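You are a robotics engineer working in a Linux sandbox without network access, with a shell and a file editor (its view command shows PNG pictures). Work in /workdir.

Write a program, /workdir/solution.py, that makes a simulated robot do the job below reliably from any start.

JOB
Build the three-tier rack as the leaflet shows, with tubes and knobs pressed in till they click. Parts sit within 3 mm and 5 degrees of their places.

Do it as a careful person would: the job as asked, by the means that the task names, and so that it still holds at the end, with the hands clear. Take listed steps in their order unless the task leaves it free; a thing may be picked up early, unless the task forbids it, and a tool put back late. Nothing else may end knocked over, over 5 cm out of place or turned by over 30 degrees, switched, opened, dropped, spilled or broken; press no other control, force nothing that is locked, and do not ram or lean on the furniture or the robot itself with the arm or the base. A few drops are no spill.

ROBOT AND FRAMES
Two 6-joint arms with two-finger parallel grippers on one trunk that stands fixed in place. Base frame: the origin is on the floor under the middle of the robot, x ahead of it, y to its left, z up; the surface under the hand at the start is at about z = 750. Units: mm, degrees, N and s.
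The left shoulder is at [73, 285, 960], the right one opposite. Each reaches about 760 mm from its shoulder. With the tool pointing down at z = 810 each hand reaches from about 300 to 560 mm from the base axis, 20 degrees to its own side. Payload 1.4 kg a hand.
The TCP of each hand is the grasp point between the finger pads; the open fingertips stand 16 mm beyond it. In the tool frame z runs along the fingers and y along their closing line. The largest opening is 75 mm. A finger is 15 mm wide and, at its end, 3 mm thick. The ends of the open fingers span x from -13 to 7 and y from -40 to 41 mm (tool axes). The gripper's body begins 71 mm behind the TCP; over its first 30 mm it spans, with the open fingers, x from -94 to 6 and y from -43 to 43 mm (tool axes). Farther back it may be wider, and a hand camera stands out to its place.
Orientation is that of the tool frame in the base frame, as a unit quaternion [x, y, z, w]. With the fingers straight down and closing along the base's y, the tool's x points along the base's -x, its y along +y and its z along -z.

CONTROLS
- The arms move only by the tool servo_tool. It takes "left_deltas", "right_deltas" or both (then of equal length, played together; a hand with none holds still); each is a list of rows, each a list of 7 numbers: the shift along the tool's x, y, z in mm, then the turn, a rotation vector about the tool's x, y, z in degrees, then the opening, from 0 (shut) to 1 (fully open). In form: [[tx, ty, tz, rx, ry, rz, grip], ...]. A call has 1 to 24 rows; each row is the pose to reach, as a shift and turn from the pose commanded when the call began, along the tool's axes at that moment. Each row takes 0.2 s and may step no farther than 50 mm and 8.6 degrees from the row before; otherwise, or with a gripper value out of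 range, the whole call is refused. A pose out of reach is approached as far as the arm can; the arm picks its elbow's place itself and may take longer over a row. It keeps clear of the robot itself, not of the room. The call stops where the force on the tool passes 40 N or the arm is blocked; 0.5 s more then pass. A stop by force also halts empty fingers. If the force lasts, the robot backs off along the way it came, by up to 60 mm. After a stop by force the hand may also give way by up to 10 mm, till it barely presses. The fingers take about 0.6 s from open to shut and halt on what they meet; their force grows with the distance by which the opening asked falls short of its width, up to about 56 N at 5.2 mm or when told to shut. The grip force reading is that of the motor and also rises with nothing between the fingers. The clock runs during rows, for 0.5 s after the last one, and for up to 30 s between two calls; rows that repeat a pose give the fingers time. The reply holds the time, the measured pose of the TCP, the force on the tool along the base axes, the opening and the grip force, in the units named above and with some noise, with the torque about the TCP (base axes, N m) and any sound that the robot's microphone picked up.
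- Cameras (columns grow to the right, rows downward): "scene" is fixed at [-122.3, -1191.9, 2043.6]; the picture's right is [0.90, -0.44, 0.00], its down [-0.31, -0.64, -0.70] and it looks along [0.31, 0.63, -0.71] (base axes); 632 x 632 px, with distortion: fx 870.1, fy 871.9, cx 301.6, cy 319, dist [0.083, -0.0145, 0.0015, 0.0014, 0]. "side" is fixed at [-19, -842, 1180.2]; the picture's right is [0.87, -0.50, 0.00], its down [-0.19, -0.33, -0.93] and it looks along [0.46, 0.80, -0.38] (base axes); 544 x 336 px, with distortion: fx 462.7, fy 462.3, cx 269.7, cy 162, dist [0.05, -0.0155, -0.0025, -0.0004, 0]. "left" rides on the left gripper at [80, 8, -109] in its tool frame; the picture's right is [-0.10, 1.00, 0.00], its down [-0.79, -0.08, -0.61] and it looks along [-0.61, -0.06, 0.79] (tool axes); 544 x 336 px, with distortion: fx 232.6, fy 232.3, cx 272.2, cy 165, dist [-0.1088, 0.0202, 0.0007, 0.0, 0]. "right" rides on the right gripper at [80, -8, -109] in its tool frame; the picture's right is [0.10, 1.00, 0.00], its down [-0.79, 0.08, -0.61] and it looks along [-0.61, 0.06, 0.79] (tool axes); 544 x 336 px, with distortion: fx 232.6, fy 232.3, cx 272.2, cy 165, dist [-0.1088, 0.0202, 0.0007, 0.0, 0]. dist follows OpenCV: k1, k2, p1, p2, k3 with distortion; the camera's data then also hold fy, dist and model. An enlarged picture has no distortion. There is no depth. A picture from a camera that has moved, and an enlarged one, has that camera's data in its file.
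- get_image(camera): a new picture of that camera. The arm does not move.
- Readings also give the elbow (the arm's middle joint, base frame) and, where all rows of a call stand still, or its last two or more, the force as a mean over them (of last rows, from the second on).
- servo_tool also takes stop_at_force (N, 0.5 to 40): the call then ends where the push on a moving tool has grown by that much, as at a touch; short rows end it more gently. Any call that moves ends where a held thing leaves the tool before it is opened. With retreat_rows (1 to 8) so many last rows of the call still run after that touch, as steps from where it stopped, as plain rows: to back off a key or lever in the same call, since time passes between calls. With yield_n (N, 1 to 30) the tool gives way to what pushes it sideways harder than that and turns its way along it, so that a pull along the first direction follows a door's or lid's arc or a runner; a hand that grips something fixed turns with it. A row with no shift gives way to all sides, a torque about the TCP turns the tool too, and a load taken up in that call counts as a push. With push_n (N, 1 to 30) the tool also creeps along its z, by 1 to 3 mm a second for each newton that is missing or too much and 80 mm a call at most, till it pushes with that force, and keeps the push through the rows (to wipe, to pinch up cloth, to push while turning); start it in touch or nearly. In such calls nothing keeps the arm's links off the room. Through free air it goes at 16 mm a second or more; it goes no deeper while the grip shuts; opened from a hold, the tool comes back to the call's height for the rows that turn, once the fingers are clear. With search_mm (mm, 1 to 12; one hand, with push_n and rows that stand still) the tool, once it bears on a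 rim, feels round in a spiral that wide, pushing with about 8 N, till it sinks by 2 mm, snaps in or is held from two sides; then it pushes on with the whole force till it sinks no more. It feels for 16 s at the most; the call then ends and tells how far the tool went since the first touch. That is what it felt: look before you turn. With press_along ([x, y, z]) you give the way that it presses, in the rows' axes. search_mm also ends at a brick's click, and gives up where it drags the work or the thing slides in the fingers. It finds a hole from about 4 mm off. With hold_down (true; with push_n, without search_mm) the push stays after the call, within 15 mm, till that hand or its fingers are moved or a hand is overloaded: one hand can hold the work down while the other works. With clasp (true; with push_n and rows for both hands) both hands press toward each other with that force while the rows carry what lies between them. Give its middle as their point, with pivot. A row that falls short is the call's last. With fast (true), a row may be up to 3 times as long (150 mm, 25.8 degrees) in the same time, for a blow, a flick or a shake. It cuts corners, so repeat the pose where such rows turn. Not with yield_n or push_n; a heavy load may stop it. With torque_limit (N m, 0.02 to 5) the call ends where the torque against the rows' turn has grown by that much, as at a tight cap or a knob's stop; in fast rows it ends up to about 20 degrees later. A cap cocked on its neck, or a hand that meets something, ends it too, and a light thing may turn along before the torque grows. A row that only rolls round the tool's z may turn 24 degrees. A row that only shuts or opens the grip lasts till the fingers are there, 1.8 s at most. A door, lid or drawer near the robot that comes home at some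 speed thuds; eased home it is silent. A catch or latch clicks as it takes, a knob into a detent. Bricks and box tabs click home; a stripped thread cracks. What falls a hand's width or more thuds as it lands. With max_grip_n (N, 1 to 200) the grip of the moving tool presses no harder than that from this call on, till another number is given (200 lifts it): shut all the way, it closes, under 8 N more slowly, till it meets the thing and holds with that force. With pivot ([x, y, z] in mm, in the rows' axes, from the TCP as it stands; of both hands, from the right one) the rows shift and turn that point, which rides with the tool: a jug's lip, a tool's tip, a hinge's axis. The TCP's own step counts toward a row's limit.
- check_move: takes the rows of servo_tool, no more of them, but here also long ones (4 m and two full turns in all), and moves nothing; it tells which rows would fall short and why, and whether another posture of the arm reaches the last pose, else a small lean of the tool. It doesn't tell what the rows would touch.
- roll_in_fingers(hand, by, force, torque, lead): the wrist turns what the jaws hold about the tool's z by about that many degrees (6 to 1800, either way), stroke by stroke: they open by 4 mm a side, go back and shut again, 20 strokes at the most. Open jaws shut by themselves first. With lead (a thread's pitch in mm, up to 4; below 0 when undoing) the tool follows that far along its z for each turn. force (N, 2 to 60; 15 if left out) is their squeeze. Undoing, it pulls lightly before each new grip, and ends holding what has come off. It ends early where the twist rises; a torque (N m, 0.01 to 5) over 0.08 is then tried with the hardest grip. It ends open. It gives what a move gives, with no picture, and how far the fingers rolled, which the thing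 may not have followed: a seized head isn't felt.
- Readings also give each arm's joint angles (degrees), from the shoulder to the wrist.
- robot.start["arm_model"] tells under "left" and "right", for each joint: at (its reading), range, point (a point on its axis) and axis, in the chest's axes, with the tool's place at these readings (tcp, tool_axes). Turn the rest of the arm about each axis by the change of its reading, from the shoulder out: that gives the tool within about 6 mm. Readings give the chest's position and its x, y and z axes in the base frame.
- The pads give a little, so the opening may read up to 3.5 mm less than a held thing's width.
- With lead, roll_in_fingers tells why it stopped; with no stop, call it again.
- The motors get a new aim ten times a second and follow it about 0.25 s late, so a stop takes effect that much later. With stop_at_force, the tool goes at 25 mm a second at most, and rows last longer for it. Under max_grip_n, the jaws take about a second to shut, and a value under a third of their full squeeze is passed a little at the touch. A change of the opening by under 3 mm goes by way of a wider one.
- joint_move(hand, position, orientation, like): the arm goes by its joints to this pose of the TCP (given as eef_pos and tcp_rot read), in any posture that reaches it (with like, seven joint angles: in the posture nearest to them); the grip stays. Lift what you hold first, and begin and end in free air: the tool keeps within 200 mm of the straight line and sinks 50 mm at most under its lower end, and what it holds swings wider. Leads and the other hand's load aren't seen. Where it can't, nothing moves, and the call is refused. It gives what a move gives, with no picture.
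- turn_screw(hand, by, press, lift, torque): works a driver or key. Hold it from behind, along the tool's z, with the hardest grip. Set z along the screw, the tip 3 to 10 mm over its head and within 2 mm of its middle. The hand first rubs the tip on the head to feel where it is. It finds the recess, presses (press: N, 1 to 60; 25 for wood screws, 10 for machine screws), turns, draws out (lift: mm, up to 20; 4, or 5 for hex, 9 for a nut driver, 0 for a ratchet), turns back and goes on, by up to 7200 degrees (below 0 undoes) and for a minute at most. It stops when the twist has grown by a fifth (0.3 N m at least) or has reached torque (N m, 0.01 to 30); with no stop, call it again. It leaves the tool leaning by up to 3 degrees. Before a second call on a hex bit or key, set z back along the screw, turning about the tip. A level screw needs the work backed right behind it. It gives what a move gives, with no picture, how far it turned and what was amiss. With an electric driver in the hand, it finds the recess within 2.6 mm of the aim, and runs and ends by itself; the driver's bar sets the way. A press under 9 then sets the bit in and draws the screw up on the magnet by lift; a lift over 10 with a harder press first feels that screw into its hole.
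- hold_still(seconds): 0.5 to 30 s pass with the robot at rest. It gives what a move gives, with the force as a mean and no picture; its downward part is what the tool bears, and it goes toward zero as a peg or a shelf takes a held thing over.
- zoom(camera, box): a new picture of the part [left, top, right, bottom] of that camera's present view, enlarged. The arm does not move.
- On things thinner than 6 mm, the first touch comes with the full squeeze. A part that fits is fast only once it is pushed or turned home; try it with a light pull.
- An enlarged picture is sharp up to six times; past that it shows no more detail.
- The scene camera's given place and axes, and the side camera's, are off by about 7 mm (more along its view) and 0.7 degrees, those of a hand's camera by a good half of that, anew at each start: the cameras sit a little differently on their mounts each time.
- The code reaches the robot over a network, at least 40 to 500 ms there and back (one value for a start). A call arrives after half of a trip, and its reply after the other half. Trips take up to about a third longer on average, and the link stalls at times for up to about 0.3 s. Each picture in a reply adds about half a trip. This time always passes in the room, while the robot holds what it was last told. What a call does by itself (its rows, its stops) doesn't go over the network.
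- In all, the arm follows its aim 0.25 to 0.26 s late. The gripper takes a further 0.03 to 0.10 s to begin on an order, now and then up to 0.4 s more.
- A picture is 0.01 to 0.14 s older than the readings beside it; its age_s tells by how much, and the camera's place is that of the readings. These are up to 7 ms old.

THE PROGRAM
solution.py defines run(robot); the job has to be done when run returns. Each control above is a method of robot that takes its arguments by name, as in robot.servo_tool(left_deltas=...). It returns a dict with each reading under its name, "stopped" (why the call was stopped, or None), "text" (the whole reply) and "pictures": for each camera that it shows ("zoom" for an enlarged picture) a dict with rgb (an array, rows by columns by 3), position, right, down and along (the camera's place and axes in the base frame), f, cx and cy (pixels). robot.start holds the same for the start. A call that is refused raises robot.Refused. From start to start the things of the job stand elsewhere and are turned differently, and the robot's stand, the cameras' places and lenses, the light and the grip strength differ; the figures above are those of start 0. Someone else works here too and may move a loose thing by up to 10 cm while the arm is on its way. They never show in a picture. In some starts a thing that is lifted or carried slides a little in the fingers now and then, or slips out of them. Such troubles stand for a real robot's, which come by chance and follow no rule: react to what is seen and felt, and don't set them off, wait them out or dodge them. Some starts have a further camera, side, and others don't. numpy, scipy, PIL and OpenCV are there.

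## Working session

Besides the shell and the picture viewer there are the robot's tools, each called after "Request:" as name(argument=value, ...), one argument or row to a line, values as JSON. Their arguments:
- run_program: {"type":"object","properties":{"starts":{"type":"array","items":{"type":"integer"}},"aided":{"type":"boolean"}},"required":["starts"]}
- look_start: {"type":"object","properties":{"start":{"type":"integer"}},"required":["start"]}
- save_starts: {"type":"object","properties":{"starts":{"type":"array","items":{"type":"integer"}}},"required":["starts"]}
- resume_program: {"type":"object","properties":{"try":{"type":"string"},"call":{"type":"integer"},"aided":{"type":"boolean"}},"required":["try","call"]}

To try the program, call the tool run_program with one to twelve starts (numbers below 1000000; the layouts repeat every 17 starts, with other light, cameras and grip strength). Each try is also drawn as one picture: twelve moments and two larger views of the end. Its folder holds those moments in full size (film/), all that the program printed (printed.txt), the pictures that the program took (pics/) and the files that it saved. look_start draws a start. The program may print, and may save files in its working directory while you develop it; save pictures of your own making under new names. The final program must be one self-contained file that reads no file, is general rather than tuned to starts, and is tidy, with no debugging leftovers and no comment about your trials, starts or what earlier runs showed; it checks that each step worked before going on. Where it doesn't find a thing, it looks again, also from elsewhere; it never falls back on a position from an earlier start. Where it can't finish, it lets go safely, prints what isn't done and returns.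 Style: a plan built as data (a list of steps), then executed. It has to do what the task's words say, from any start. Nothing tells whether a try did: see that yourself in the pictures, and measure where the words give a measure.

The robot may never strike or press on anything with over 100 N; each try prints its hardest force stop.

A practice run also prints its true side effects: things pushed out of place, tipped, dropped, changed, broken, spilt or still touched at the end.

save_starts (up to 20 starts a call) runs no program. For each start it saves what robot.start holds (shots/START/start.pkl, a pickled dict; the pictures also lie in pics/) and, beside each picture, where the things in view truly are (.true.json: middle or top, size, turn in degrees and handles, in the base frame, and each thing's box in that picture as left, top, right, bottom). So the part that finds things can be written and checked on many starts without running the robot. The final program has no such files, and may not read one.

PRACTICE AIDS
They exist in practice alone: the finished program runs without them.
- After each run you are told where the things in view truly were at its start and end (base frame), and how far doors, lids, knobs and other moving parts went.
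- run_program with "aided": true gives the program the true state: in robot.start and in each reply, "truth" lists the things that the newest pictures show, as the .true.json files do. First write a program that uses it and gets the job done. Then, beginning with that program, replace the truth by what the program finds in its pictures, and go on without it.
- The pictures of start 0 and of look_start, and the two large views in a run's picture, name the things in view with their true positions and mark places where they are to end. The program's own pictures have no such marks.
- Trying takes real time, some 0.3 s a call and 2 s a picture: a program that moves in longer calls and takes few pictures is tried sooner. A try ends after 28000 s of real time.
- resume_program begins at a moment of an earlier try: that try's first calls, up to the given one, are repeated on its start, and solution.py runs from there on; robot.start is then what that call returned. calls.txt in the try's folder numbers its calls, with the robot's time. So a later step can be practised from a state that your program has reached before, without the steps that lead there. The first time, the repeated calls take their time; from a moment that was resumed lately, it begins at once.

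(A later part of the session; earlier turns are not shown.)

```bash
cd /workdir; ls; wc -l src/*; cat dev.cfg; cat build.sh; ls /tmp/w 2>/dev/null | head -30
```

```text
__pycache__
an1.py
an2.py
an3.py
an4.py
armerr.pkl
b1.py
b2.py
b3.py
b4.py
b5.py
b6.py
bench.sh
build.sh
c1.py
c2.py
c3.py
c4.py
c5.py
c6.py
cal1.py
cal2.py
cal3.py
cal4.py
cases
cov1.py
cs.py
dev.cfg
dry.py
dryall.sh
dryref.pkl
e1.py
e2.py
e3.py
e4.py
e5.py
ed.py
fake.py
fu.py
geo.py
harvest.py
kin.py
kin0.py
lint.py
log.txt
mk.sh
mont.py
pics
pk.py
q1.py
q2.py
rp.py
runs
s1.py
s2.py
s3.py
s4.py
s5.py
shapes0.py
shots
solution.py
src
src_017
src_018
st.py
start0
t1.py
top.py
tr.py
v
x1.py
x2.py
x3.py
xlib.py
    28 src/a_head.py
   127 src/b_frames.py
   213 src/c_shapes.py
   129 src/c_tkinds.py
   393 src/d_vision.py
   281 src/e_arm.py
   138 src/f_room.py
   387 src/g_bench.py
   228 src/h_plan.py
   151 src/i_fitting.py
   265 src/j_job.py
   128 src/z_dev.py
  2468 total
stop=99
#!/bin/bash
# build.sh [final]
cd /workdir
if [ "$1" = final ]; then cat src/[a-y]_*.py > solution.py; else cat src/*.py > solution.py; fi
python3 -m py_compile solution.py
a.png
a.txt
a1.py
b.png
b.txt
b2.py
b3.py
b4.py
b5.py
blocked.py
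body.py
d1.py
e.py
k.py
k2.py
log.txt
map.png
o.png
rec.pkl
rr.py
sync.py
sync2.py
t.py
```

```bash
cd /workdir; cat src/a_head.py src/b_frames.py src/c_shapes.py src/c_tkinds.py
```

```text
"""Build the three-tier rack of the leaflet with two soft arms.

The hand cameras find the parts by fitting their known outlines to the pictures.
One hand carries a part while both cameras watch it being lined up with its seat.
Lengths are in mm, angles in degrees, forces in N; a pose is a 4 x 4 matrix.
"""
import contextlib
import itertools
import math
from collections import namedtuple

import cv2
import numpy as np
from scipy.linalg import block_diag
from scipy.optimize import least_squares
from scipy.sparse.csgraph import dijkstra
from scipy.spatial import ConvexHull, KDTree
from scipy.spatial.transform import Rotation

TABLE = 750.0
RAD = math.pi / 180
UP = np.array([0.0, 0.0, 1.0])


class Trouble(Exception):
    """Something did not work out; the step that met it looks again and starts over."""


# ---------------------------------------------------------------- poses

def move(x=0.0, y=0.0, z=0.0):
    return np.array([[1, 0, 0, x], [0, 1, 0, y], [0, 0, 1, z], [0, 0, 0, 1.0]])


def rx(angle):
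    c, s = math.cos(angle * RAD), math.sin(angle * RAD)
    return np.array([[1, 0, 0, 0], [0, c, -s, 0], [0, s, c, 0], [0, 0, 0, 1]])


def ry(angle):
    c, s = math.cos(angle * RAD), math.sin(angle * RAD)
    return np.array([[c, 0, s, 0], [0, 1, 0, 0], [-s, 0, c, 0], [0, 0, 0, 1]])


def rz(angle):
    c, s = math.cos(angle * RAD), math.sin(angle * RAD)
    return np.array([[c, -s, 0, 0], [s, c, 0, 0], [0, 0, 1, 0], [0, 0, 0, 1]])


def make_pose(axes, origin):
    pose = np.eye(4)
    pose[:3, :3], pose[:3, 3] = axes, origin
    return pose


def inv(pose):
    return make_pose(pose[:3, :3].T, -pose[:3, :3].T @ pose[:3, 3])


def apply(pose, points):
    return np.asarray(points, float) @ pose[:3, :3].T + pose[:3, 3]


def nudge(pose, change):
    """Shift a pose by change[:3] and turn it about its own origin by the rotation vector change[3:]."""
    turn = cv2.Rodrigues(np.asarray(change[3:], float) * RAD)[0]
    return make_pose(turn @ pose[:3, :3], pose[:3, 3] + change[:3])


def offset(pose, base):
    """The change that nudges base into pose."""
    turn = Rotation.from_matrix(pose[:3, :3] @ base[:3, :3].T).as_rotvec(degrees=True)
    return np.r_[pose[:3, 3] - base[:3, 3], turn]


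def norm(vector):
    return np.linalg.norm(vector, axis=-1)


def bearing(vector):
    return math.atan2(vector[1], vector[0]) / RAD


def angle_between(a, b):
    return math.acos(np.clip(a @ b / (norm(a) * norm(b)), -1, 1)) / RAD


def excess(value, limit, unit):
    return (np.maximum(value - limit, 0) / unit) ** 2


def spread(*sigmas):
    return np.diag(np.square(np.array(sigmas, float)))


def pointing(heading, lean):
    """Tool axes with the fingers down, leaning towards the heading and closing across it."""
    return rz(heading) @ ry(180 - lean)


# ---------------------------------------------------------------- kinematics

JOINT_LOW = np.array([-148, -88, 30, -88, 2, -118.0])
JOINT_HIGH = np.array([148, 118, 160, 88, 178, 118.0])
UPPER_ARM, FOREARM, FOREARM_BEND = 264.0, math.hypot(60, 245), math.atan2(60, 245)
WRIST_TO_TOOL = move(44, 0, 166.3)


def arm_base(side):
    """side is +1 for the left arm and -1 for the right one."""
    return np.array([60.0, 300.0 * side, 960.0])


def chain(side, q):
    """The frames of the six joints, and last that of the tool."""
    links = (move(*arm_base(side)) @ rz(-side * q[0]), move(x=20) @ ry(q[1]), move(z=UPPER_ARM) @ ry(q[2]),
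             move(-60, 0, 245) @ ry(q[3]), move(z=74) @ rx(-side * q[4]), ry(q[5]), rx(90 * side) @ WRIST_TO_TOOL)
    return list(itertools.accumulate(links, np.matmul))


def forward(side, q):
    return chain(side, q)[-1]


def jacobian(side, q):
    """How the tool shifts (mm) and turns (degrees) for each degree of each joint."""
    f = chain(side, q)
    axes = np.array([-side * f[0][:3, 2], f[1][:3, 1], f[2][:3, 1], f[3][:3, 1], -side * f[4][:3, 0], f[5][:3, 1]])
    levers = f[6][:3, 3] - np.array([joint[:3, 3] for joint in f[:6]])
    return np.vstack([np.cross(axes, levers).T * RAD, axes.T])


def inverse(side, pose):
    """The joint angles for a tool pose, or None where it is too far away."""
    x, y, z = pose[:3, 3] - pose[:3, :3] @ WRIST_TO_TOOL[:3, 3] - arm_base(side)
    heading = math.atan2(y, x)
    local = rz(-heading / RAD) @ pose
    lean = math.atan2(local[0, 2], local[2, 2]) % math.tau
    out, up = math.hypot(x, y) - 20 - 74 * math.sin(lean), z - 74 * math.cos(lean)
    cosine = (out ** 2 + up ** 2 - UPPER_ARM ** 2 - FOREARM ** 2) / (2 * UPPER_ARM * FOREARM)
    if abs(cosine) > 1:
        return None
    bend = math.acos(cosine)
    shoulder = math.atan2(out, up) - math.atan2(FOREARM * math.sin(bend), UPPER_ARM + FOREARM * cosine)
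    elbow = bend + FOREARM_BEND
    swing = math.acos(min(1.0, max(-1.0, -side * local[1, 2])))
    roll = math.atan2(-side * local[1, 0], local[1, 1])
    return np.array([-side * heading, shoulder, elbow, lean - shoulder - elbow, swing, roll]) / RAD


def joint_room(q):
    """Degrees left to the nearest end of a joint's range."""
    return -90.0 if q is None else min((q - JOINT_LOW).min(), (JOINT_HIGH - q).min())


# ---------------------------------------------------------------- shapes of the parts and of the gripper

class Solid:
    """A convex body, kept as corners, as points halfway between them and as a fixed number of bounding planes."""
    PLANES = 16

    def __init__(self, corners):
        self.corners = np.array(corners, float)
        planes = np.unique(ConvexHull(self.corners).equations.round(4), axis=0)
        self.planes = planes[np.arange(self.PLANES) % len(planes)]
        self.middle = self.corners.mean(0)
        self.radius = norm(self.corners - self.middle).max()
        self.skin = np.array([(a + b) / 2 for a, b in itertools.combinations_with_replacement(self.corners, 2)])


def box(*extents):
    return list(itertools.product(*extents))


def arc(radius, z, centre=(0, 0), count=12, start=0, sweep=360):
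    a = np.linspace(start, start + sweep, count + 1) * RAD
    return np.c_[centre[0] + radius * np.cos(a), centre[1] + radius * np.sin(a), np.full(count + 1, float(z))]


def rounded_rectangle(half_x, half_y, radius, z):
    corners = [arc(radius, z, (sx * (half_x - radius), sy * (half_y - radius)), 4, 90 * i, 90)
               for i, (sx, sy) in enumerate(((1, 1), (-1, 1), (-1, -1), (1, -1)))]
    return np.vstack(corners + [corners[0][:1]])


class Shape:
    """Sharp edges, round sides whose outline depends on the viewpoint, and solids that hide and collide."""

    def __init__(self, spacing):
        self.spacing = spacing
        self.points, self.tangents = np.zeros((0, 3)), np.zeros((0, 3))
        self.sides, self.solids = [], []

    def line(self, corners, spacing=None):
        corners = np.array(corners, float)
        legs = np.diff(corners, axis=0)
        ends = np.r_[0, np.cumsum(norm(legs))]
        count = max(1, round(ends[-1] / (spacing or self.spacing)))
        along = (np.arange(count) + 0.5) * ends[-1] / count
        leg = np.searchsorted(ends, along) - 1
        tangents = legs[leg] / norm(legs[leg])[:, None]
        self.points = np.vstack([self.points, corners[leg] + tangents * (along - ends[leg])[:, None]])
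        self.tangents = np.vstack([self.tangents, tangents])

    def circle(self, radius, z, centre=(0, 0), count=20):
        ring = arc(radius, z, centre, count)[:-1]
        self.points = np.vstack([self.points, ring])
        self.tangents = np.vstack([self.tangents, np.cross(UP, ring - [*centre, z]) / radius])

    def round_side(self, centre, low, high, count, quadrant=None):
        """low and high are (radius, z); with a quadrant it is only the rounded corner of a box."""
        self.sides.append((np.array(centre, float), low, high, count, quadrant))
        if quadrant is None:
            self.solid(np.vstack([arc(*low, centre)[:-1], arc(*high, centre)[:-1]]))

    def solid(self, corners):
        self.solids.append(Solid(corners))

    def walls(self, half_x, half_y, thickness, bottom, top):
        for s in (1, -1):
            self.solid(box((s * (half_x - thickness), s * half_x), (3.5 - half_y, half_y - 3.5), (bottom, top)))
            self.solid(box((3.5 - half_x, half_x - 3.5), (s * (half_y - thickness), s * half_y), (bottom, top)))
        self.solid(box((2 - half_x, half_x - 2), (2 - half_y, half_y - 2), (bottom, bottom + 3)))

    def edges(self, eye):
        """Points on all edges as they run for this eye, hidden or not, and their tangents."""
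        points, tangents = [self.points], [self.tangents]
        for centre, (r0, z0), (r1, z1), count, quadrant in self.sides:
            towards = eye[:2] - centre
            cosine = (r0 + (r1 - r0) * (eye[2] - z0) / (z1 - z0)) / norm(towards)
            for sign in (1, -1) if abs(cosine) < 1 else ():
                a = math.atan2(towards[1], towards[0]) + sign * math.acos(cosine)
                out = np.array([math.cos(a), math.sin(a)])
                if quadrant is None or (out * quadrant).min() > 0:
                    start, run = np.r_[centre + r0 * out, z0], np.r_[(r1 - r0) * out, z1 - z0]
                    points.append(start + np.outer((np.arange(count) + 0.5) / count, run))
                    tangents.append(np.tile(run / norm(run), (count, 1)))
        return np.vstack(points), np.vstack(tangents)

    def finish(self):
        """Derive the corners, some points inside (for colour) and a cloud of points all over (for collisions)."""
        self.corners = np.vstack([solid.corners for solid in self.solids])
        self.middle = (self.corners.min(0) + self.corners.max(0)) / 2
        self.radius = norm(self.corners - self.middle).max()
        self.bounds = Solid(box(*zip(self.corners.min(0), self.corners.max(0))))
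        cloud, chance = [self.corners], np.random.default_rng(0)
        for solid in self.solids:
            count = round(ConvexHull(solid.corners).area / 120) + 1
            cloud.append(chance.dirichlet(np.full(len(solid.corners), 0.15), count) @ solid.corners)
        inside = self.middle + 0.85 * (np.vstack(cloud[1:]) - self.middle)
        self.inside = inside[np.linspace(0, len(inside) - 1, 30).astype(int)]
        cloud = np.vstack(cloud + [self.points])
        self.cloud = cloud[np.unique(np.round(cloud / 5), axis=0, return_index=True)[1]]
        return self


POSTS = [(85.5 * sx, 39.0 * sy) for sx in (1, -1) for sy in (1, -1)]
TRAY_HEIGHT, FOOT_HEIGHT, TUBE_LENGTH, PIN_LENGTH, STUB_LENGTH = 38.0, 8.0, 75.0, 12.0, 14.0


def tray_shape(feet):
    """The origin is level with the tops of the posts; x is the long way."""
    shape = Shape(4)
    shape.line(rounded_rectangle(74.8, 54.8, 6.3, -0.45))
    shape.line(rounded_rectangle(72.2, 52.2, 3.7, -0.45))
    shape.line(rounded_rectangle(74.8, 54.8, 6.3, -36.7))
    shape.walls(74.8, 54.8, 2.6, -TRAY_HEIGHT, -0.45)
    for post in POSTS:
        shape.round_side(post, (11.5, -TRAY_HEIGHT), (11.5, 0), 8)
        shape.circle(11.5, 0, post, 24)
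        shape.circle(11.5, -TRAY_HEIGHT, post, 16)
        shape.circle(6.5, 0, post, 16)
        if feet:
            shape.round_side(post, (10, -TRAY_HEIGHT - FOOT_HEIGHT), (10, -TRAY_HEIGHT), 1)
        sx, sy = np.sign(post)
        for x in (2.7 * sx, 5.3 * sx):
            shape.line([(x, 47.2 * sy, -32), (x, 47.2 * sy, -5.4)])
        shape.solid(box((2.7 * sx, 5.3 * sx), (47.2 * sy, 52.2 * sy), (-TRAY_HEIGHT, -3.4)))
    return shape.finish()


def stub(shape):
    shape.round_side((0, 0), (4.9, 1 - STUB_LENGTH), (4.9, 0), 6)
    shape.circle(4.9, 1 - STUB_LENGTH, count=16)


def tube_shape():
    """The origin is where the white body meets the stub below it."""
    shape = Shape(3)
    stub(shape)
    shape.round_side((0, 0), (7, 0), (7, TUBE_LENGTH), 24)
    shape.circle(7, 0, count=24)
    shape.circle(7, TUBE_LENGTH, count=24)
    shape.round_side((0, 0), (4, TUBE_LENGTH), (4, TUBE_LENGTH + 9.8), 4)
    shape.round_side((0, 0), (4, TUBE_LENGTH + 9.8), (2.4, TUBE_LENGTH + PIN_LENGTH), 1)
    shape.circle(2.4, TUBE_LENGTH + PIN_LENGTH, count=8)
    return shape.finish()


def knob_shape():
    """The origin is where the head meets the stub below it."""
    shape = Shape(2)
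    stub(shape)
    shape.round_side((0, 0), (9, 0), (9, 13.7), 8)
    shape.round_side((0, 0), (9, 13.7), (6.1, 18), 3)
    shape.circle(9, 0, count=24)
    shape.circle(6.1, 18, count=16)
    return shape.finish()


def divider_shape():
    """The origin is the middle of the flat lower edge; y is the long way."""
    shape = Shape(3)
    half = [(48.1, 0), (51, 4.2), (51, 32), (22, 46)]
    contour = half + [(-y, z) for y, z in half[::-1]]
    for x in (1.9, -1.9):
        shape.line([(x, y, z) for y, z in contour + contour[:1]])
    for y, z in contour:
        shape.line([(1.9, y, z), (-1.9, y, z)], 2)
    shape.solid([(x, y, z) for x in (1.9, -1.9) for y, z in contour])
    return shape.finish()


def cup_shape():
    """The origin is the middle of the bottom; the hook is on the side of +x."""
    shape = Shape(2.5)
    shape.line(rounded_rectangle(20, 23, 4.6, 44.7))
    shape.line(rounded_rectangle(17.5, 20.5, 2.1, 44.7))
    shape.line(rounded_rectangle(20, 23, 4.6, 1.2))
    shape.walls(20, 23, 2.5, 0, 44.7)
    for sx, sy in itertools.product((1, -1), repeat=2):
        shape.round_side((15.4 * sx, 18.4 * sy), (4.6, 2), (4.6, 43.7), 14, (sx, sy))
    for y in (16, -16):
        shape.line([(17.4, y, 47.9), (28, y, 47.9), (28, y, 33.2), (25.3, y, 33.2), (25.3, y, 45.3), (20, y, 45.3)], 2)
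    for x, z in ((17.4, 47.9), (28, 47.9), (28, 33.2)):
        shape.line([(x, -16, z), (x, 16, z)])
    shape.solid(box((17.4, 28), (-16, 16), (45.3, 47.9)))
    shape.solid(box((25.3, 28), (-16, 16), (33.2, 47.9)))
    return shape.finish()


FINGER = [Solid([(x, y, z) for x, z, thickness in corners for y in (0, thickness)]) for corners in (
    [(6.5, 12.8, 2.5), (-7, 15.6, 2.5), (-32, -16, 6.3), (7.7, -16, 6.3)],
    [(-32, -16, 6.3), (7.7, -16, 6.3), (-76, -64, 26), (8, -64, 26)])]
HAND_BODY = [Solid(box((-94, 7), (-45, 45), (-101, -62))), Solid(box((-85, -5), (-38, 38), (-205, -101))),
             Solid(box((-5, 95), (-20, 20), (-150, -125)))]
CAMERA_BODY = Solid(apply(move(92, 0, -124) @ ry(-38), box((-15, 15), (-23, 23), (-15, 15))))


def finger_poses(opening):
    return [move(y=opening / 2), move(y=-opening / 2) @ np.diag([1.0, -1, 1, 1])]


def fingers_shape(opening):
    """The outline of the fingers as their own camera sees them."""
    shape = Shape(2)
    for pose in finger_poses(opening):
        shape.line(apply(pose, [(8, 21.5, -52.6), (7.7, 6.2, -15.6), (6.5, 2, 12.8), (6.5, 0, 12.8),
                                (-7, 0, 15.6), (-36.5, 0.75, -22)]))
    return shape


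def gripper_solids(opening):
    """The gripper as (solid, pose in the tool frame), fingers first."""
    fingers = [(solid, pose) for pose in finger_poses(opening) for solid in FINGER]
    return fingers + [(solid, np.eye(4)) for solid in HAND_BODY + [CAMERA_BODY]]


# ---------------------------------------------------------------- the kinds of part, how to grasp them, and the plan

Colour = namedtuple("Colour", "tint leeway shade")      # log(red / green), log(blue / green); lightness against the table
Grasp = namedtuple("Grasp", "pose width opening release cost")  # the tool in the part's frame; openings to come and go with
Fall = namedtuple("Fall", "pose grasps")
Step = namedtuple("Step", "action kind tier needed", defaults=[True])   # a method of Builder; the tier that the part goes onto

LEANS = (-8, 2, 12, 21, 26, 31, 37, 44)
TIER = TRAY_HEIGHT + TUBE_LENGTH
TABLE_COLOUR = Colour((0, 0), (0.13, 0.15), (0.5, 9))


def pinch(point, heading, lean, width, opening, reach=8.0, cost=0.0, release=None):
    """A grasp that has this point of the part between the pads, so far beyond the TCP."""
    pose = move(*point) @ pointing(heading, lean) @ move(z=-reach)
    return Grasp(pose, width, opening, release or opening, cost + ((lean - 22) / 16) ** 2)


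def tray_grasps():
    walls = [((73.5 * s, y, -20), 90) for s in (1, -1) for y in (0, 14, -14)]
    walls += [((x, 53.5 * s, -20), 0) for s in (1, -1) for x in (32, -32, 50, -50)]
    return [pinch(point, heading + turn, lean, 3, 24, cost=(math.hypot(*point[:2]) - 60) / 40 + abs(point[1] * heading) / 2500)
            for point, heading in walls for turn in (0, 180) for lean in LEANS]


def divider_grasps():
    return [pinch((0, 0, 31), heading, lean, 4, 22) for heading in (90, -90) for lean in LEANS]


def tube_grasps():
    return [pinch((0, 0, 54), heading, lean, 14, 34, reach=3) for heading in range(0, 360, 20) for lean in LEANS]


def knob_grasps():
    return [pinch((0, 0, 13.5), heading, lean, 18, opening, cost=(36 - opening) / 8)
            for heading in range(0, 360, 20) for lean in LEANS for opening in (36, 28)]


def cup_grasps():
    """By the wall opposite the hook, with the inner finger kept in the middle of the opening, or across both sides."""
    leans = (*LEANS, 50)
    by_wall = [pinch((-18.75, 0.24 * (lean - 26) * s, 36), 90 * s, lean, 2.5, 22, release=12) for s in (1, -1) for lean in leans]
    return by_wall + [pinch((x, 0, 36), heading, lean, 46, 64, cost=-x / 15, release=54)
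                      for x in (0, -15) for heading in (0, 180) for lean in leans]


def fallen(height, point, width, roll=0, tilt=90):
    """One way to lie on the table, along x, and the grasps across a point of the part that just clear the table.

    With the greatest lean the hand can turn the part upright without touching the table before or after.
    """
    pose = move(z=height) @ ry(tilt) @ rz(roll) @ move(*np.negative(point))
    grasps = [pinch((0, 0, height), heading, lean, width, width + 20,
                    max(6, 16 - (height - 1.5 - 7 * math.sin(lean * RAD)) / math.cos(lean * RAD)), -excess(lean, 22, 18))
              for heading in (0, 180) for lean in (2, 12, 21, 31, 45)]
    return Fall(pose, [grasp._replace(pose=inv(pose) @ grasp.pose) for grasp in grasps])


class Kind:
    """What is known of one kind of part.

    period: the turn about its z after which it looks the same (0 if round).
    stand: the height of its origin over what it stands on.
    seats: its places in the frame of its tier's tray.
    entry, depth, leeway: the points that enter first, how far they go in, and how far off they may be in x and y.
    cell, shortlist: the spacing of the places where it is looked for, and how many of them are tried.
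    wobble: by how much it may be tilted as it stands.
    aside: how far beside its seat it is lined up, where the cameras see it better.
    lookalikes: turns after which it could be mistaken for itself.
    falls: the ways in which it may lie once it has fallen over.
    """

    def __init__(self, name, shape, colour, count, grasps, period, stand, weight, seats, entry, depth, leeway,
                 clicks=False, cell=5, shortlist=700, wobble=1.0, aside=0.0, lookalikes=(), falls=()):
        self.name, self.shape, self.colour, self.count, self.grasps = name, shape, colour, count, grasps
        self.period, self.stand, self.weight, self.seats = period, stand, weight, seats
        self.entry, self.depth, self.leeway, self.clicks = np.array(entry, float), depth, np.array(leeway), clicks
        self.cell, self.shortlist, self.wobble, self.aside = cell, shortlist, wobble, aside
        self.lookalikes, self.falls = [np.eye(4), *lookalikes], falls
        self.convincing = 0.5 + 3 / shape.radius    # small outlines fit by chance more easily

    def twins(self):
        """The turns about its z that leave it the same."""
        return [rz(angle) for angle in range(0, 360, self.period or 20)]

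    def postures(self, step, fall=None):
        """Its poses on the table, every so many degrees: standing, or lying in one way."""
        pose, period = (fall.pose, 360) if fall else (move(z=self.stand), self.period or 1)
        return [rz(angle) @ pose for angle in range(0, period, step)]


def tray_kind(name, colour, feet=False):
    return Kind(name, tray_shape(feet), colour, 1, tray_grasps(), 180, TRAY_HEIGHT + FOOT_HEIGHT * feet, 1.0,
                [move(z=TIER)], [(*post, -TRAY_HEIGHT) for post in POSTS], PIN_LENGTH, (1.3, 1.3), cell=7, shortlist=350,
                wobble=2.5)


GREEN = tray_kind("green tray", Colour((-0.28, -0.17), (0.2, 0.16), (0.2, 9)), feet=True)
PINK = tray_kind("pink tray", Colour((0.52, 0.14), (0.3, 0.16), (0.2, 9)))
CREAM = tray_kind("cream tray", Colour((0.04, -0.2), (0.09, 0.14), (0.4, 9)))
TRAYS = [GREEN, PINK, CREAM]
DIVIDER = Kind("divider", divider_shape(), Colour((0.22, -1.3), (0.2, 0.65), (0.2, 9)), 3, divider_grasps(), 180, 0.0, 0.2,
               [move(z=3 - TRAY_HEIGHT)], [(0, 49, 0), (0, -49, 0)], 31.6, (0.7, 1.8), cell=4)
TUBE = Kind("tube", tube_shape(), Colour((0, 0), (0.14, 0.16), (0.55, 9)), 8, tube_grasps(), 0, STUB_LENGTH + 4, 0.2,
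            [move(*post) for post in POSTS], [(0, 0, -STUB_LENGTH)], STUB_LENGTH, (1.0, 1.0), True, 4, 30000,
            falls=[fallen(7, (0, 0, 48), 14)])
KNOB = Kind("knob", knob_shape(), Colour((-0.02, 0.05), (0.16, 0.2), (0.1, 0.75)), 4, knob_grasps(), 0, STUB_LENGTH, 0.1,
            [move(*post) for post in POSTS], [(0, 0, -STUB_LENGTH)], STUB_LENGTH, (1.0, 1.0), True, 3, 30000,
            falls=[fallen(9, (0, 0, 5.5), 18)])
CUP = Kind("cup", cup_shape(), Colour((-0.45, 0.38), (0.35, 0.28), (0.05, 9)), 2, cup_grasps(), 360, 0.0, 0.25,
           [rz(angle) @ move(-96.2, 0, -45.3) for angle in (0, 180)], [(26.6, 16, 33.2), (26.6, -16, 33.2)], 12.1, (1.0, 1.5),
           cell=4, shortlist=300, wobble=6.0, aside=24.0, lookalikes=[rz(90), rz(180), rz(270)],
           falls=[fallen(20, (0, 0, 34), 46, 180), fallen(27.5, (0, 0, 34), 46, 0, 76.5),
                  fallen(23, (4, 0, 38), 48, 90), fallen(23, (4, 0, 38), 48, 270)])
KINDS = [*TRAYS, CUP, DIVIDER, TUBE, KNOB]

PLAN = [
    Step("clear_site", CUP, 2, needed=False), Step("clear_site", KNOB, 2, needed=False),
    Step("found_rack", GREEN, 0),                                           # leaflet, step 1
    Step("lay_ready", CUP, 2, needed=False), Step("lay_ready", KNOB, 2, needed=False),
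    Step("fill_seat", DIVIDER, 0), *[Step("fill_seat", TUBE, 0)] * 4,       # step 2
    Step("fill_seat", PINK, 0),                                             # step 3
    Step("fill_seat", DIVIDER, 1), *[Step("fill_seat", TUBE, 1)] * 4,       # step 4
    Step("fill_seat", CREAM, 1),                                            # step 5
    Step("fill_seat", DIVIDER, 2), *[Step("fill_seat", KNOB, 2)] * 4,       # step 6
    *[Step("fill_seat", CUP, 2)] * 2,                                       # step 7
]
```

```bash
cd /workdir; cat src/d_vision.py
```

```text
# ---------------------------------------------------------------- seeing

class Node:
    """A pose relative to a parent (None is the base frame), with its uncertainty.

    drift is the uncertainty added before each look, for what may have happened since the last one.
    """

    def __init__(self, pose, cov, drift=0.0, parent=None):
        self.pose, self.cov, self.drift, self.parent = pose, cov, drift, parent

    def world(self):
        return self.parent.world() @ self.pose if self.parent else self.pose

    def lineage(self):
        return [self] + (self.parent.lineage() if self.parent else [])


def snapshot(nodes):
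    return [(node, node.pose, node.cov) for node in nodes]


def restore(states):
    for node, pose, cov in states:
        node.pose, node.cov = pose, cov


def sigmoid(x):
    return 0.5 + 0.5 * np.tanh(x / 2)


class Lens:
    def __init__(self, picture):
        self.size = np.array(picture["rgb"].shape[1::-1])
        self.focal = np.array([picture["f"], picture.get("fy", picture["f"])], np.float32)
        self.centre = np.array([picture["cx"], picture["cy"]], np.float32)
        self.distortion = picture.get("dist")

    def pixels(self, points):
        """Where points given in the camera's frame appear."""
        xy = points[..., :2] / np.maximum(points[..., 2:], 1)
        if self.distortion is not None:
            k1, k2, p1, p2 = (float(k) for k in self.distortion[:4])
            x, y = xy[..., 0], xy[..., 1]
            r2 = np.minimum(x * x + y * y, 3)
            gain = 1 + r2 * (k1 + k2 * r2) + 2 * (p1 * y + p2 * x)
            xy = np.stack([x * gain + p2 * r2, y * gain + p1 * r2], -1)
        return xy * self.focal + self.centre

    def covers(self, pixels, border=3):
        return ((pixels > border) & (pixels < self.size - 1 - border)).all(-1)


class View:
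    """A picture with the hand that took it, the camera's place on that hand and the grippers in sight."""

    def __init__(self, picture, hand, mount, grippers=(), balance=None):
        self.lens, self.hand, self.mount, self.grippers = Lens(picture), hand, mount, list(grippers)
        self.image = cv2.GaussianBlur(picture["rgb"].astype(np.float32), (0, 0), 0.7)
        self.light = self.image.mean(2)
        self.ambient = cv2.GaussianBlur(self.light, (0, 0), 6) + 20
        logs = np.log(self.image + 6)
        tint = logs[..., ::2] - logs[..., 1:2]
        self.cast, self.grey = balance or self.table_look(tint)
        self.tint, self.contours = tint - self.cast, None

    def table_look(self, tint):
        """The colour cast and the table's lightness: most of the bright and pale pixels belong to the grey table."""
        pale = tint[::3, ::3][self.light[::3, ::3] > np.median(self.light)]
        counts, a, b = np.histogram2d(*pale.T, bins=40, range=[(-0.3, 0.3)] * 2)
        i, j = np.unravel_index(cv2.GaussianBlur(counts, (0, 0), 2).argmax(), counts.shape)
        cast = np.array([a[i:i + 2].mean(), b[j:j + 2].mean()], np.float32)
        grey = self.light[(norm(tint - cast) < 0.1) & (self.light > 0.3 * np.percentile(self.light, 98))]
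        return cast, np.percentile(grey if len(grey) > 500 else self.light, 65)

    def pose(self):
        return self.hand.pose @ self.mount

    def project(self, points):
        return self.lens.pixels(apply(inv(self.pose()), points))

    def likeness(self, colour):
        """For each pixel, from 0 to 1, how much it looks like this colour."""
        match = sigmoid(6 * (1 - norm((self.tint - np.float32(colour.tint)) / np.float32(colour.leeway))))
        shade = self.light / self.grey
        return match * sigmoid((shade - colour.shade[0]) / 0.05) * sigmoid((colour.shade[1] - shade) / 0.05)

    def slopes(self, pixels, normals, reach):
        """Edge contrast along each normal, in whole pixels from -reach to reach."""
        steps = np.arange(-reach - 0.5, reach + 1, dtype=np.float32)[None, :, None]
        line = (pixels[:, None] + steps * normals[:, None]).astype(np.float32)
        across = (normals[:, None, ::-1] * [1.2, -1.2]).astype(np.float32)
        colours = sum(sample(self.image, line + k * across) for k in (-1, 0, 1)) / 3
        change = np.diff(colours, axis=1)
        shade = change.mean(2)
        tint = change - shade[..., None]
        return np.sqrt(shade ** 2 + 3 * (tint ** 2).sum(2)) / sample(self.ambient, line[:, 1:])

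    def contour_maps(self):
        """For eight directions, how near each pixel is to an edge with that normal."""
        if self.contours is None:
            dx, dy = (cv2.Sobel(self.image, -1, *order) / (8 * self.ambient[..., None]) for order in ((1, 0), (0, 1)))
            slopes = []
            for k in range(8):
                change = dx * math.cos(k * math.pi / 8) + dy * math.sin(k * math.pi / 8)
                shade = change.mean(2)
                slopes.append(np.sqrt(shade ** 2 + 3 * ((change - shade[..., None]) ** 2).sum(2)))
            knee = max(0.025, 3 * float(np.median(slopes[0])))
            clean = [np.maximum(slopes[k] - 1.3 * slopes[k - 4], 0) for k in range(8)]
            self.contours = np.array([cv2.GaussianBlur(cv2.dilate(s / (s + knee), np.ones((3, 3))), (0, 0), 1)
                                      for s in clean])
        return self.contours

    def clear_of(self, solids):
        """1 for the pixels that show none of these solids, else 0."""
        mask = np.ones(self.light.shape, np.uint8)
        for solid, pose in solids:
            corners = apply(inv(self.pose()) @ pose, solid.corners)
            outline = np.linspace(corners[:, None], corners[None], 5).reshape(-1, 3)
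            outline = outline[outline[:, 2] > 0.45 * norm(outline)]
            if len(outline) > 2:
                cv2.fillConvexPoly(mask, cv2.convexHull(self.lens.pixels(outline).astype(np.int32)), 0)
        return cv2.erode(mask, np.ones((5, 5))).astype(np.float32)


def sample(image, pixels):
    return cv2.remap(image, pixels[..., 0], pixels[..., 1], cv2.INTER_LINEAR, borderMode=cv2.BORDER_REPLICATE)


def hidden(points, eye, solids, slack=0.35):
    """Which points have one of the solids between them and the eye."""
    result = np.zeros(len(points), bool)
    rays = eye - points
    for solid, pose in solids:
        towards = apply(pose, solid.middle) - points
        share = np.clip((towards * rays).sum(1) / (rays * rays).sum(1), 0, 1)
        near = np.flatnonzero((norm(towards - share[:, None] * rays) < solid.radius + 1) & ~result)
        if len(near):
            planes = solid.planes @ inv(pose)
            height = points[near] @ planes[:, :3].T + planes[:, 3] + slack
            rate = rays[near] @ planes[:, :3].T + 1e-9
            cut = -height / rate
            result[near] = np.where(rate > 0, cut, 1).min(1) > np.where(rate < 0, cut, 0).max(1)
    return result


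def solids_of(parts):
    return [(solid, pose) for part in parts for pose in [part.world()] for solid in part.shape.solids]


def outline(shape, pose, eye):
    """The edge points that a shape doesn't hide itself, their tangents and their weights; creases often don't show."""
    points, tangents = shape.edges(apply(inv(pose), eye))
    world = apply(pose, points)
    beyond = world + 2.5 * (world - eye) / norm(world - eye)[:, None]
    covered, crease = np.split(hidden(np.vstack([world, beyond]), eye, [(solid, pose) for solid in shape.solids]), 2)
    return points[~covered], tangents[~covered], np.where(crease, 0.3, 1.0)[~covered]


class Trace:
    """The edges of one part in one view: where they should be, and the contrast around them."""

    def __init__(self, view, part, others):
        self.view, self.part = view, part
        pose, eye = part.world(), view.pose()[:3, 3]
        points, tangents, weights = outline(part.shape, pose, eye)
        world = apply(pose, points)
        keep = np.flatnonzero(world[:, 2] > part.sunk_to)
        self.whole = len(keep)
        keep = keep[view.lens.covers(view.project(world[keep]))]
        keep = keep[~hidden(world[keep], eye, others)]
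        keep = keep[~hidden(world[keep], eye, view.grippers, -1.0)]
        self.points, self.tangents, self.weights = points[keep], tangents[keep], weights[keep]

    def linearise(self, nodes):
        """Find the pixels, the normals and how far the edges move along them as each node is nudged."""
        view, pose = self.view, self.part.world()
        world = apply(pose, self.points)
        self.pixels = view.project(world)
        motion = np.stack([view.project(world + 0.1 * axis) - self.pixels for axis in np.eye(3)], 1) / 0.1
        run = np.einsum("ni,nij->nj", self.tangents @ pose[:3, :3].T, motion)
        self.normals = run[:, ::-1] * [-1, 1] / (norm(run)[:, None] + 1e-9)
        pull = np.einsum("nij,nj->ni", motion, self.normals)
        self.scale = float(np.median(norm(pull)))
        self.worth = self.weights * min(1, 50 / self.weights.sum())
        self.rows = np.zeros((len(world), 6 * len(nodes)))
        for node, sign in [(node, 1) for node in self.part.lineage()] + [(view.hand, -1)]:
            axes = node.parent.world()[:3, :3] if node.parent else np.eye(3)
            turn = np.cross(world - node.world()[:3, 3], pull) * RAD
            at = 6 * nodes.index(node)
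            self.rows[:, at:at + 6] += sign * np.hstack([pull @ axes, turn @ axes])

    def measure(self, reach):
        """Note the strongest few edges along each normal."""
        self.reach = reach
        slope = self.view.slopes(self.pixels, self.normals, reach)
        knee = max(0.012, 2.5 * float(np.percentile(slope, 35)))
        before, here, after = slope[:, :-2], slope[:, 1:-1], slope[:, 2:]
        peak = (here >= before) & (here > after)
        self.profile = np.where(peak, here ** 2 / (here ** 2 + knee ** 2), 0)
        places = np.arange(1 - reach, reach) + 0.5 * (before - after) / np.where(peak, before - 2 * here + after, -1e9)
        pull = self.profile * here ** 0.25
        strongest = np.argsort(-pull)[:, :7]
        self.places, self.strength, self.pull = (np.take_along_axis(a, strongest, 1) for a in (places, self.profile, pull))

    def match(self, expected, window):
        """The most likely edge near the expected place of each point: (place, strength)."""
        best = (self.pull * np.exp(-0.5 * ((self.places - expected[..., None]) / window) ** 2)).argmax(-1)
        rows = np.arange(len(self.points))
        return self.places[rows, best], self.strength[rows, best]

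    def window(self, mm):
        return max(mm * self.scale, 0.6 + 0.5 * mm)

    def agreement(self, expected):
        """The share of the outline that lies on edges running its way, with all directions counting alike."""
        window = self.window(0.6)
        places, strength = self.match(expected, window / 2)
        pixels = self.pixels + self.normals * expected[:, None]
        across = self.view.slopes(pixels, self.normals, 2).max(1)
        along = self.view.slopes(pixels, self.normals[:, ::-1] * [1, -1], 1).mean(1)
        found = (np.abs(places - expected) < window) & (strength > 0.4) & (across > 2.5 * along)
        direction = np.rint(np.arctan2(*self.normals.T) * 4 / math.pi).astype(int) % 4
        weights = self.weights / (np.bincount(direction, self.weights)[direction] + 6)
        return float(weights @ found / weights.sum())


def best_shift(traces, sigma, rank):
    """The shift of the whole outline that puts most of it on edges (or the runner-up, by rank)."""
    reach = traces[0].reach
    every = max(1, sum(len(t.points) for t in traces) // 160)
    normals = np.vstack([t.normals[::every] for t in traces]).astype(np.float32)
    blur = max(1.0, 0.7 * traces[0].scale)
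    strength = np.vstack([(t.profile * t.weights[:, None])[::every] for t in traces])
    strength = cv2.GaussianBlur(strength, (int(3 * blur) * 2 + 1, 1), blur)
    steps = np.arange(2 - reach, reach - 1, max(1.0, 0.5 * blur), dtype=np.float32)
    shifts = np.stack(np.meshgrid(steps, steps), -1).reshape(-1, 2)
    shifts = shifts[norm(shifts) < reach - 2]
    columns = np.rint(shifts @ normals.T).astype(int) + reach - 1
    score = strength[np.arange(len(normals)), columns].mean(1) * (1 - 0.03 * (norm(shifts) / sigma) ** 2)
    for _ in range(rank):
        score[norm(shifts - shifts[score.argmax()]) < 4 * blur] = -np.inf
    return shifts[score.argmax()]


class Fit:
    """Moves parts, what carries them and the cameras' hands till the outlines lie on the pictures' edges."""
    PASSES = (((3.0, 2.2), 1, 2), ((1.6, 1.1, 0.7), 40, 4), ((0.7, 0.5), 1, 3))    # windows, starts, rounds

    def __init__(self, views, parts, scenery=(), rank=0):
        self.views, self.parts, self.scenery = views, parts, [*parts, *(p for p in scenery if p not in parts)]
        self.nodes = list(dict.fromkeys([n for p in parts for n in p.lineage()] + [v.hand for v in views]))
        self.before, self.chance = snapshot(self.nodes), np.random.default_rng(0)
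        self.prior = block_diag(*(node.cov + node.drift for node in self.nodes))
        self.information = np.linalg.inv(self.prior)
        self.trace()
        self.search(rank)
        for windows, starts, rounds in self.PASSES:
            for _ in range(rounds):
                if self.refine(windows, starts) < 0.3 * windows[-1]:
                    break
        self.shares = {trace: trace.agreement(trace.rows @ self.step) for trace in self.traces}
        for i, node in enumerate(self.nodes):
            node.cov = self.posterior[6 * i:6 * i + 6, 6 * i:6 * i + 6]

    def trace(self):
        traces = [Trace(view, part, solids_of(p for p in self.scenery if p is not part))
                  for view in self.views for part in self.parts]
        self.traces = [trace for trace in traces if len(trace.points) >= 8]
        for trace in self.traces:
            trace.linearise(self.nodes)

    def moved(self):
        return np.concatenate([offset(node.pose, pose) for node, pose, _ in self.before])

    def solve(self, findings, moved, starts=1):
        """Least-squares steps and their covariances for findings (trace, places, weights) with a row for each start."""
        hessian, gradient = np.tile(self.information, (starts, 1, 1)), np.tile(-self.information @ moved, (starts, 1))
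        for trace, places, weights in findings:
            weights = np.atleast_2d(weights * trace.worth / max(0.5, 0.35 * trace.scale) ** 2)
            hessian += (trace.rows.T * weights[:, None]) @ trace.rows
            gradient += (weights * places) @ trace.rows
        cov = np.linalg.inv(hessian)
        return np.einsum("sij,sj->si", cov, gradient), cov

    def take(self, step):
        for node, change in zip(self.nodes, step.reshape(-1, 6)):
            node.pose = nudge(node.pose, change)

    def search(self, rank):
        """Slide each rigid group of outlines over its picture, as far as its uncertainty allows."""
        groups, findings = {}, []
        for trace in self.traces:
            groups.setdefault((trace.view, trace.part.lineage()[-1]), []).append(trace)
        for traces in groups.values():
            sigma = max(np.percentile(np.sqrt(((t.rows @ self.prior) * t.rows).sum(1)), 80) for t in traces)
            for trace in traces:
                trace.measure(int(np.clip(3 * sigma, 4, 80)) + 2)
            shift = best_shift(traces, sigma, rank)
            findings += [(t, t.normals @ shift, 0.03) for t in traces]
        self.take(self.solve(findings, self.moved())[0][0])

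    def refine(self, windows, starts):
        """Draw the outlines to the edges within ever narrower windows, and keep the best of several scattered starts.

        Gives how far they moved.
        """
        self.trace()
        moved = self.moved()
        scatter = np.linalg.cholesky(self.solve([(t, 0, 0.0006) for t in self.traces], moved)[1][0])
        steps = self.chance.normal(size=(starts, len(moved))) @ scatter.T * np.linspace(0, 1.5, starts)[:, None]
        for trace in self.traces:
            trace.measure(int(2.5 * trace.window(windows[0] + 2 * (starts > 1))) + 3)
        for mm in np.repeat(windows, 2):
            findings = []
            for trace in self.traces:
                expected, window = steps @ trace.rows.T, trace.window(mm)
                places, strength = trace.match(expected, window)
                findings.append((trace, places, strength / (1 + ((places - expected) / window) ** 2 / 2) ** 2))
            steps, cov = self.solve(findings, moved, starts)
        doubt = (((moved + steps) @ self.information) * (moved + steps)).sum(1)
        best = np.argmax(sum(weights @ trace.worth for trace, _, weights in findings) - 0.25 * doubt)
        self.step, self.posterior = steps[best], cov[best]
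        self.take(self.step)
        return max([np.abs(trace.rows @ self.step).mean() / trace.scale for trace in self.traces], default=0.0)

    def quality(self, *parts):
        """How well the outlines of these parts agree with the pictures, from 0 to 1."""
        traces = [trace for trace in self.traces if trace.part in parts]
        return sum(self.shares[t] * len(t.points) for t in traces) / (4 + sum(len(t.points) for t in traces))

    def shown(self, part):
        """The share of a part's outline that the best of the pictures shows."""
        return max([len(t.points) / t.whole for t in self.traces if t.part is part], default=0.0)

    def surprise(self):
        """By how many standard deviations the node that moved most did so."""
        moved = self.moved()
        return math.sqrt((moved * (self.information @ moved)).reshape(-1, 6).sum(1).max())


def colour_share(view, part):
    """How much of the part's area in the picture has the part's colour."""
    points = apply(part.world(), part.shape.inside)
    pixels = view.project(points)
    seen = view.lens.covers(pixels) & (points[:, 2] > part.sunk_to) & ~hidden(points, view.pose()[:3, 3], view.grippers, -1)
    if seen.sum() < 4:
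        return 0.0
    return float(sample(view.likeness(part.kind.colour), pixels[seen][None].astype(np.float32)).mean())


def sightings(view, kind, postures, places, count):
    """The best matches (score, pose) for a kind of part, tried in each posture at each place (x, y, z)."""
    shape, camera = kind.shape, view.pose()
    clear = view.clear_of(view.grippers)
    colour, contours = view.likeness(kind.colour) * clear, view.contour_maps()
    to_camera = camera[:3, :3].astype(np.float32)

    def spots(places, points):
        local = ((places - camera[:3, 3]) @ to_camera).astype(np.float32)[:, None] + (points @ to_camera).astype(np.float32)
        pixels = view.lens.pixels(local)
        x, y = np.clip(np.rint(pixels), 0, view.lens.size - 1).astype(int).transpose(2, 0, 1)
        return y, x, clear[y, x] * view.lens.covers(pixels)

    def colour_score(places, posture):
        y, x, seen = spots(places, apply(posture, shape.inside))
        return (colour[y, x] * seen).sum(1) / np.maximum(seen.sum(1), 0.7 * len(shape.inside))

    places = places[spots(places, apply(postures[0], shape.middle)[None])[2][:, 0] > 0]
    likely = np.max([colour_score(places, p) for p in postures[::max(1, len(postures) // 3)]], 0)
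    order = np.argsort(-likely)[:kind.shortlist]
    places = places[order[likely[order] > 0.25]]
    scores = np.zeros((len(places), len(postures)))
    tiles = np.unique(places[:, :2] // 120, axis=0, return_inverse=True)[1]
    for tile, (k, posture) in itertools.product(np.unique(tiles), enumerate(postures)):
        here = places[tiles == tile]
        pose = move(*here.mean(0)) @ posture
        points, tangents, weights = (a[::max(1, len(a) // 120)] for a in outline(shape, pose, camera[:3, 3]))
        run = view.project(apply(pose, points + tangents)) - view.project(apply(pose, points))
        bins = np.rint(np.arctan2(run[:, 0], -run[:, 1]) * 8 / math.pi).astype(int) % 8
        y, x, seen = spots(here, apply(posture, points))
        edges = (contours[bins, y, x] * seen) @ weights / np.maximum(seen @ weights, 0.7 * weights.sum())
        scores[tiles == tile, k] = edges * np.sqrt(colour_score(here, posture))
    found = []
    while len(found) < count and len(places) and scores.max() > 0.1:
        i, k = np.unravel_index(scores.argmax(), scores.shape)
        found.append((scores[i, k], move(*places[i]) @ postures[k]))
        close = norm(places - places[i]) < max(16, 0.3 * shape.radius)
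        alike = [norm(offset(posture, postures[k])[3:]) < 25 for posture in postures]
        scores[np.ix_(close, alike)] = 0
    return found
```

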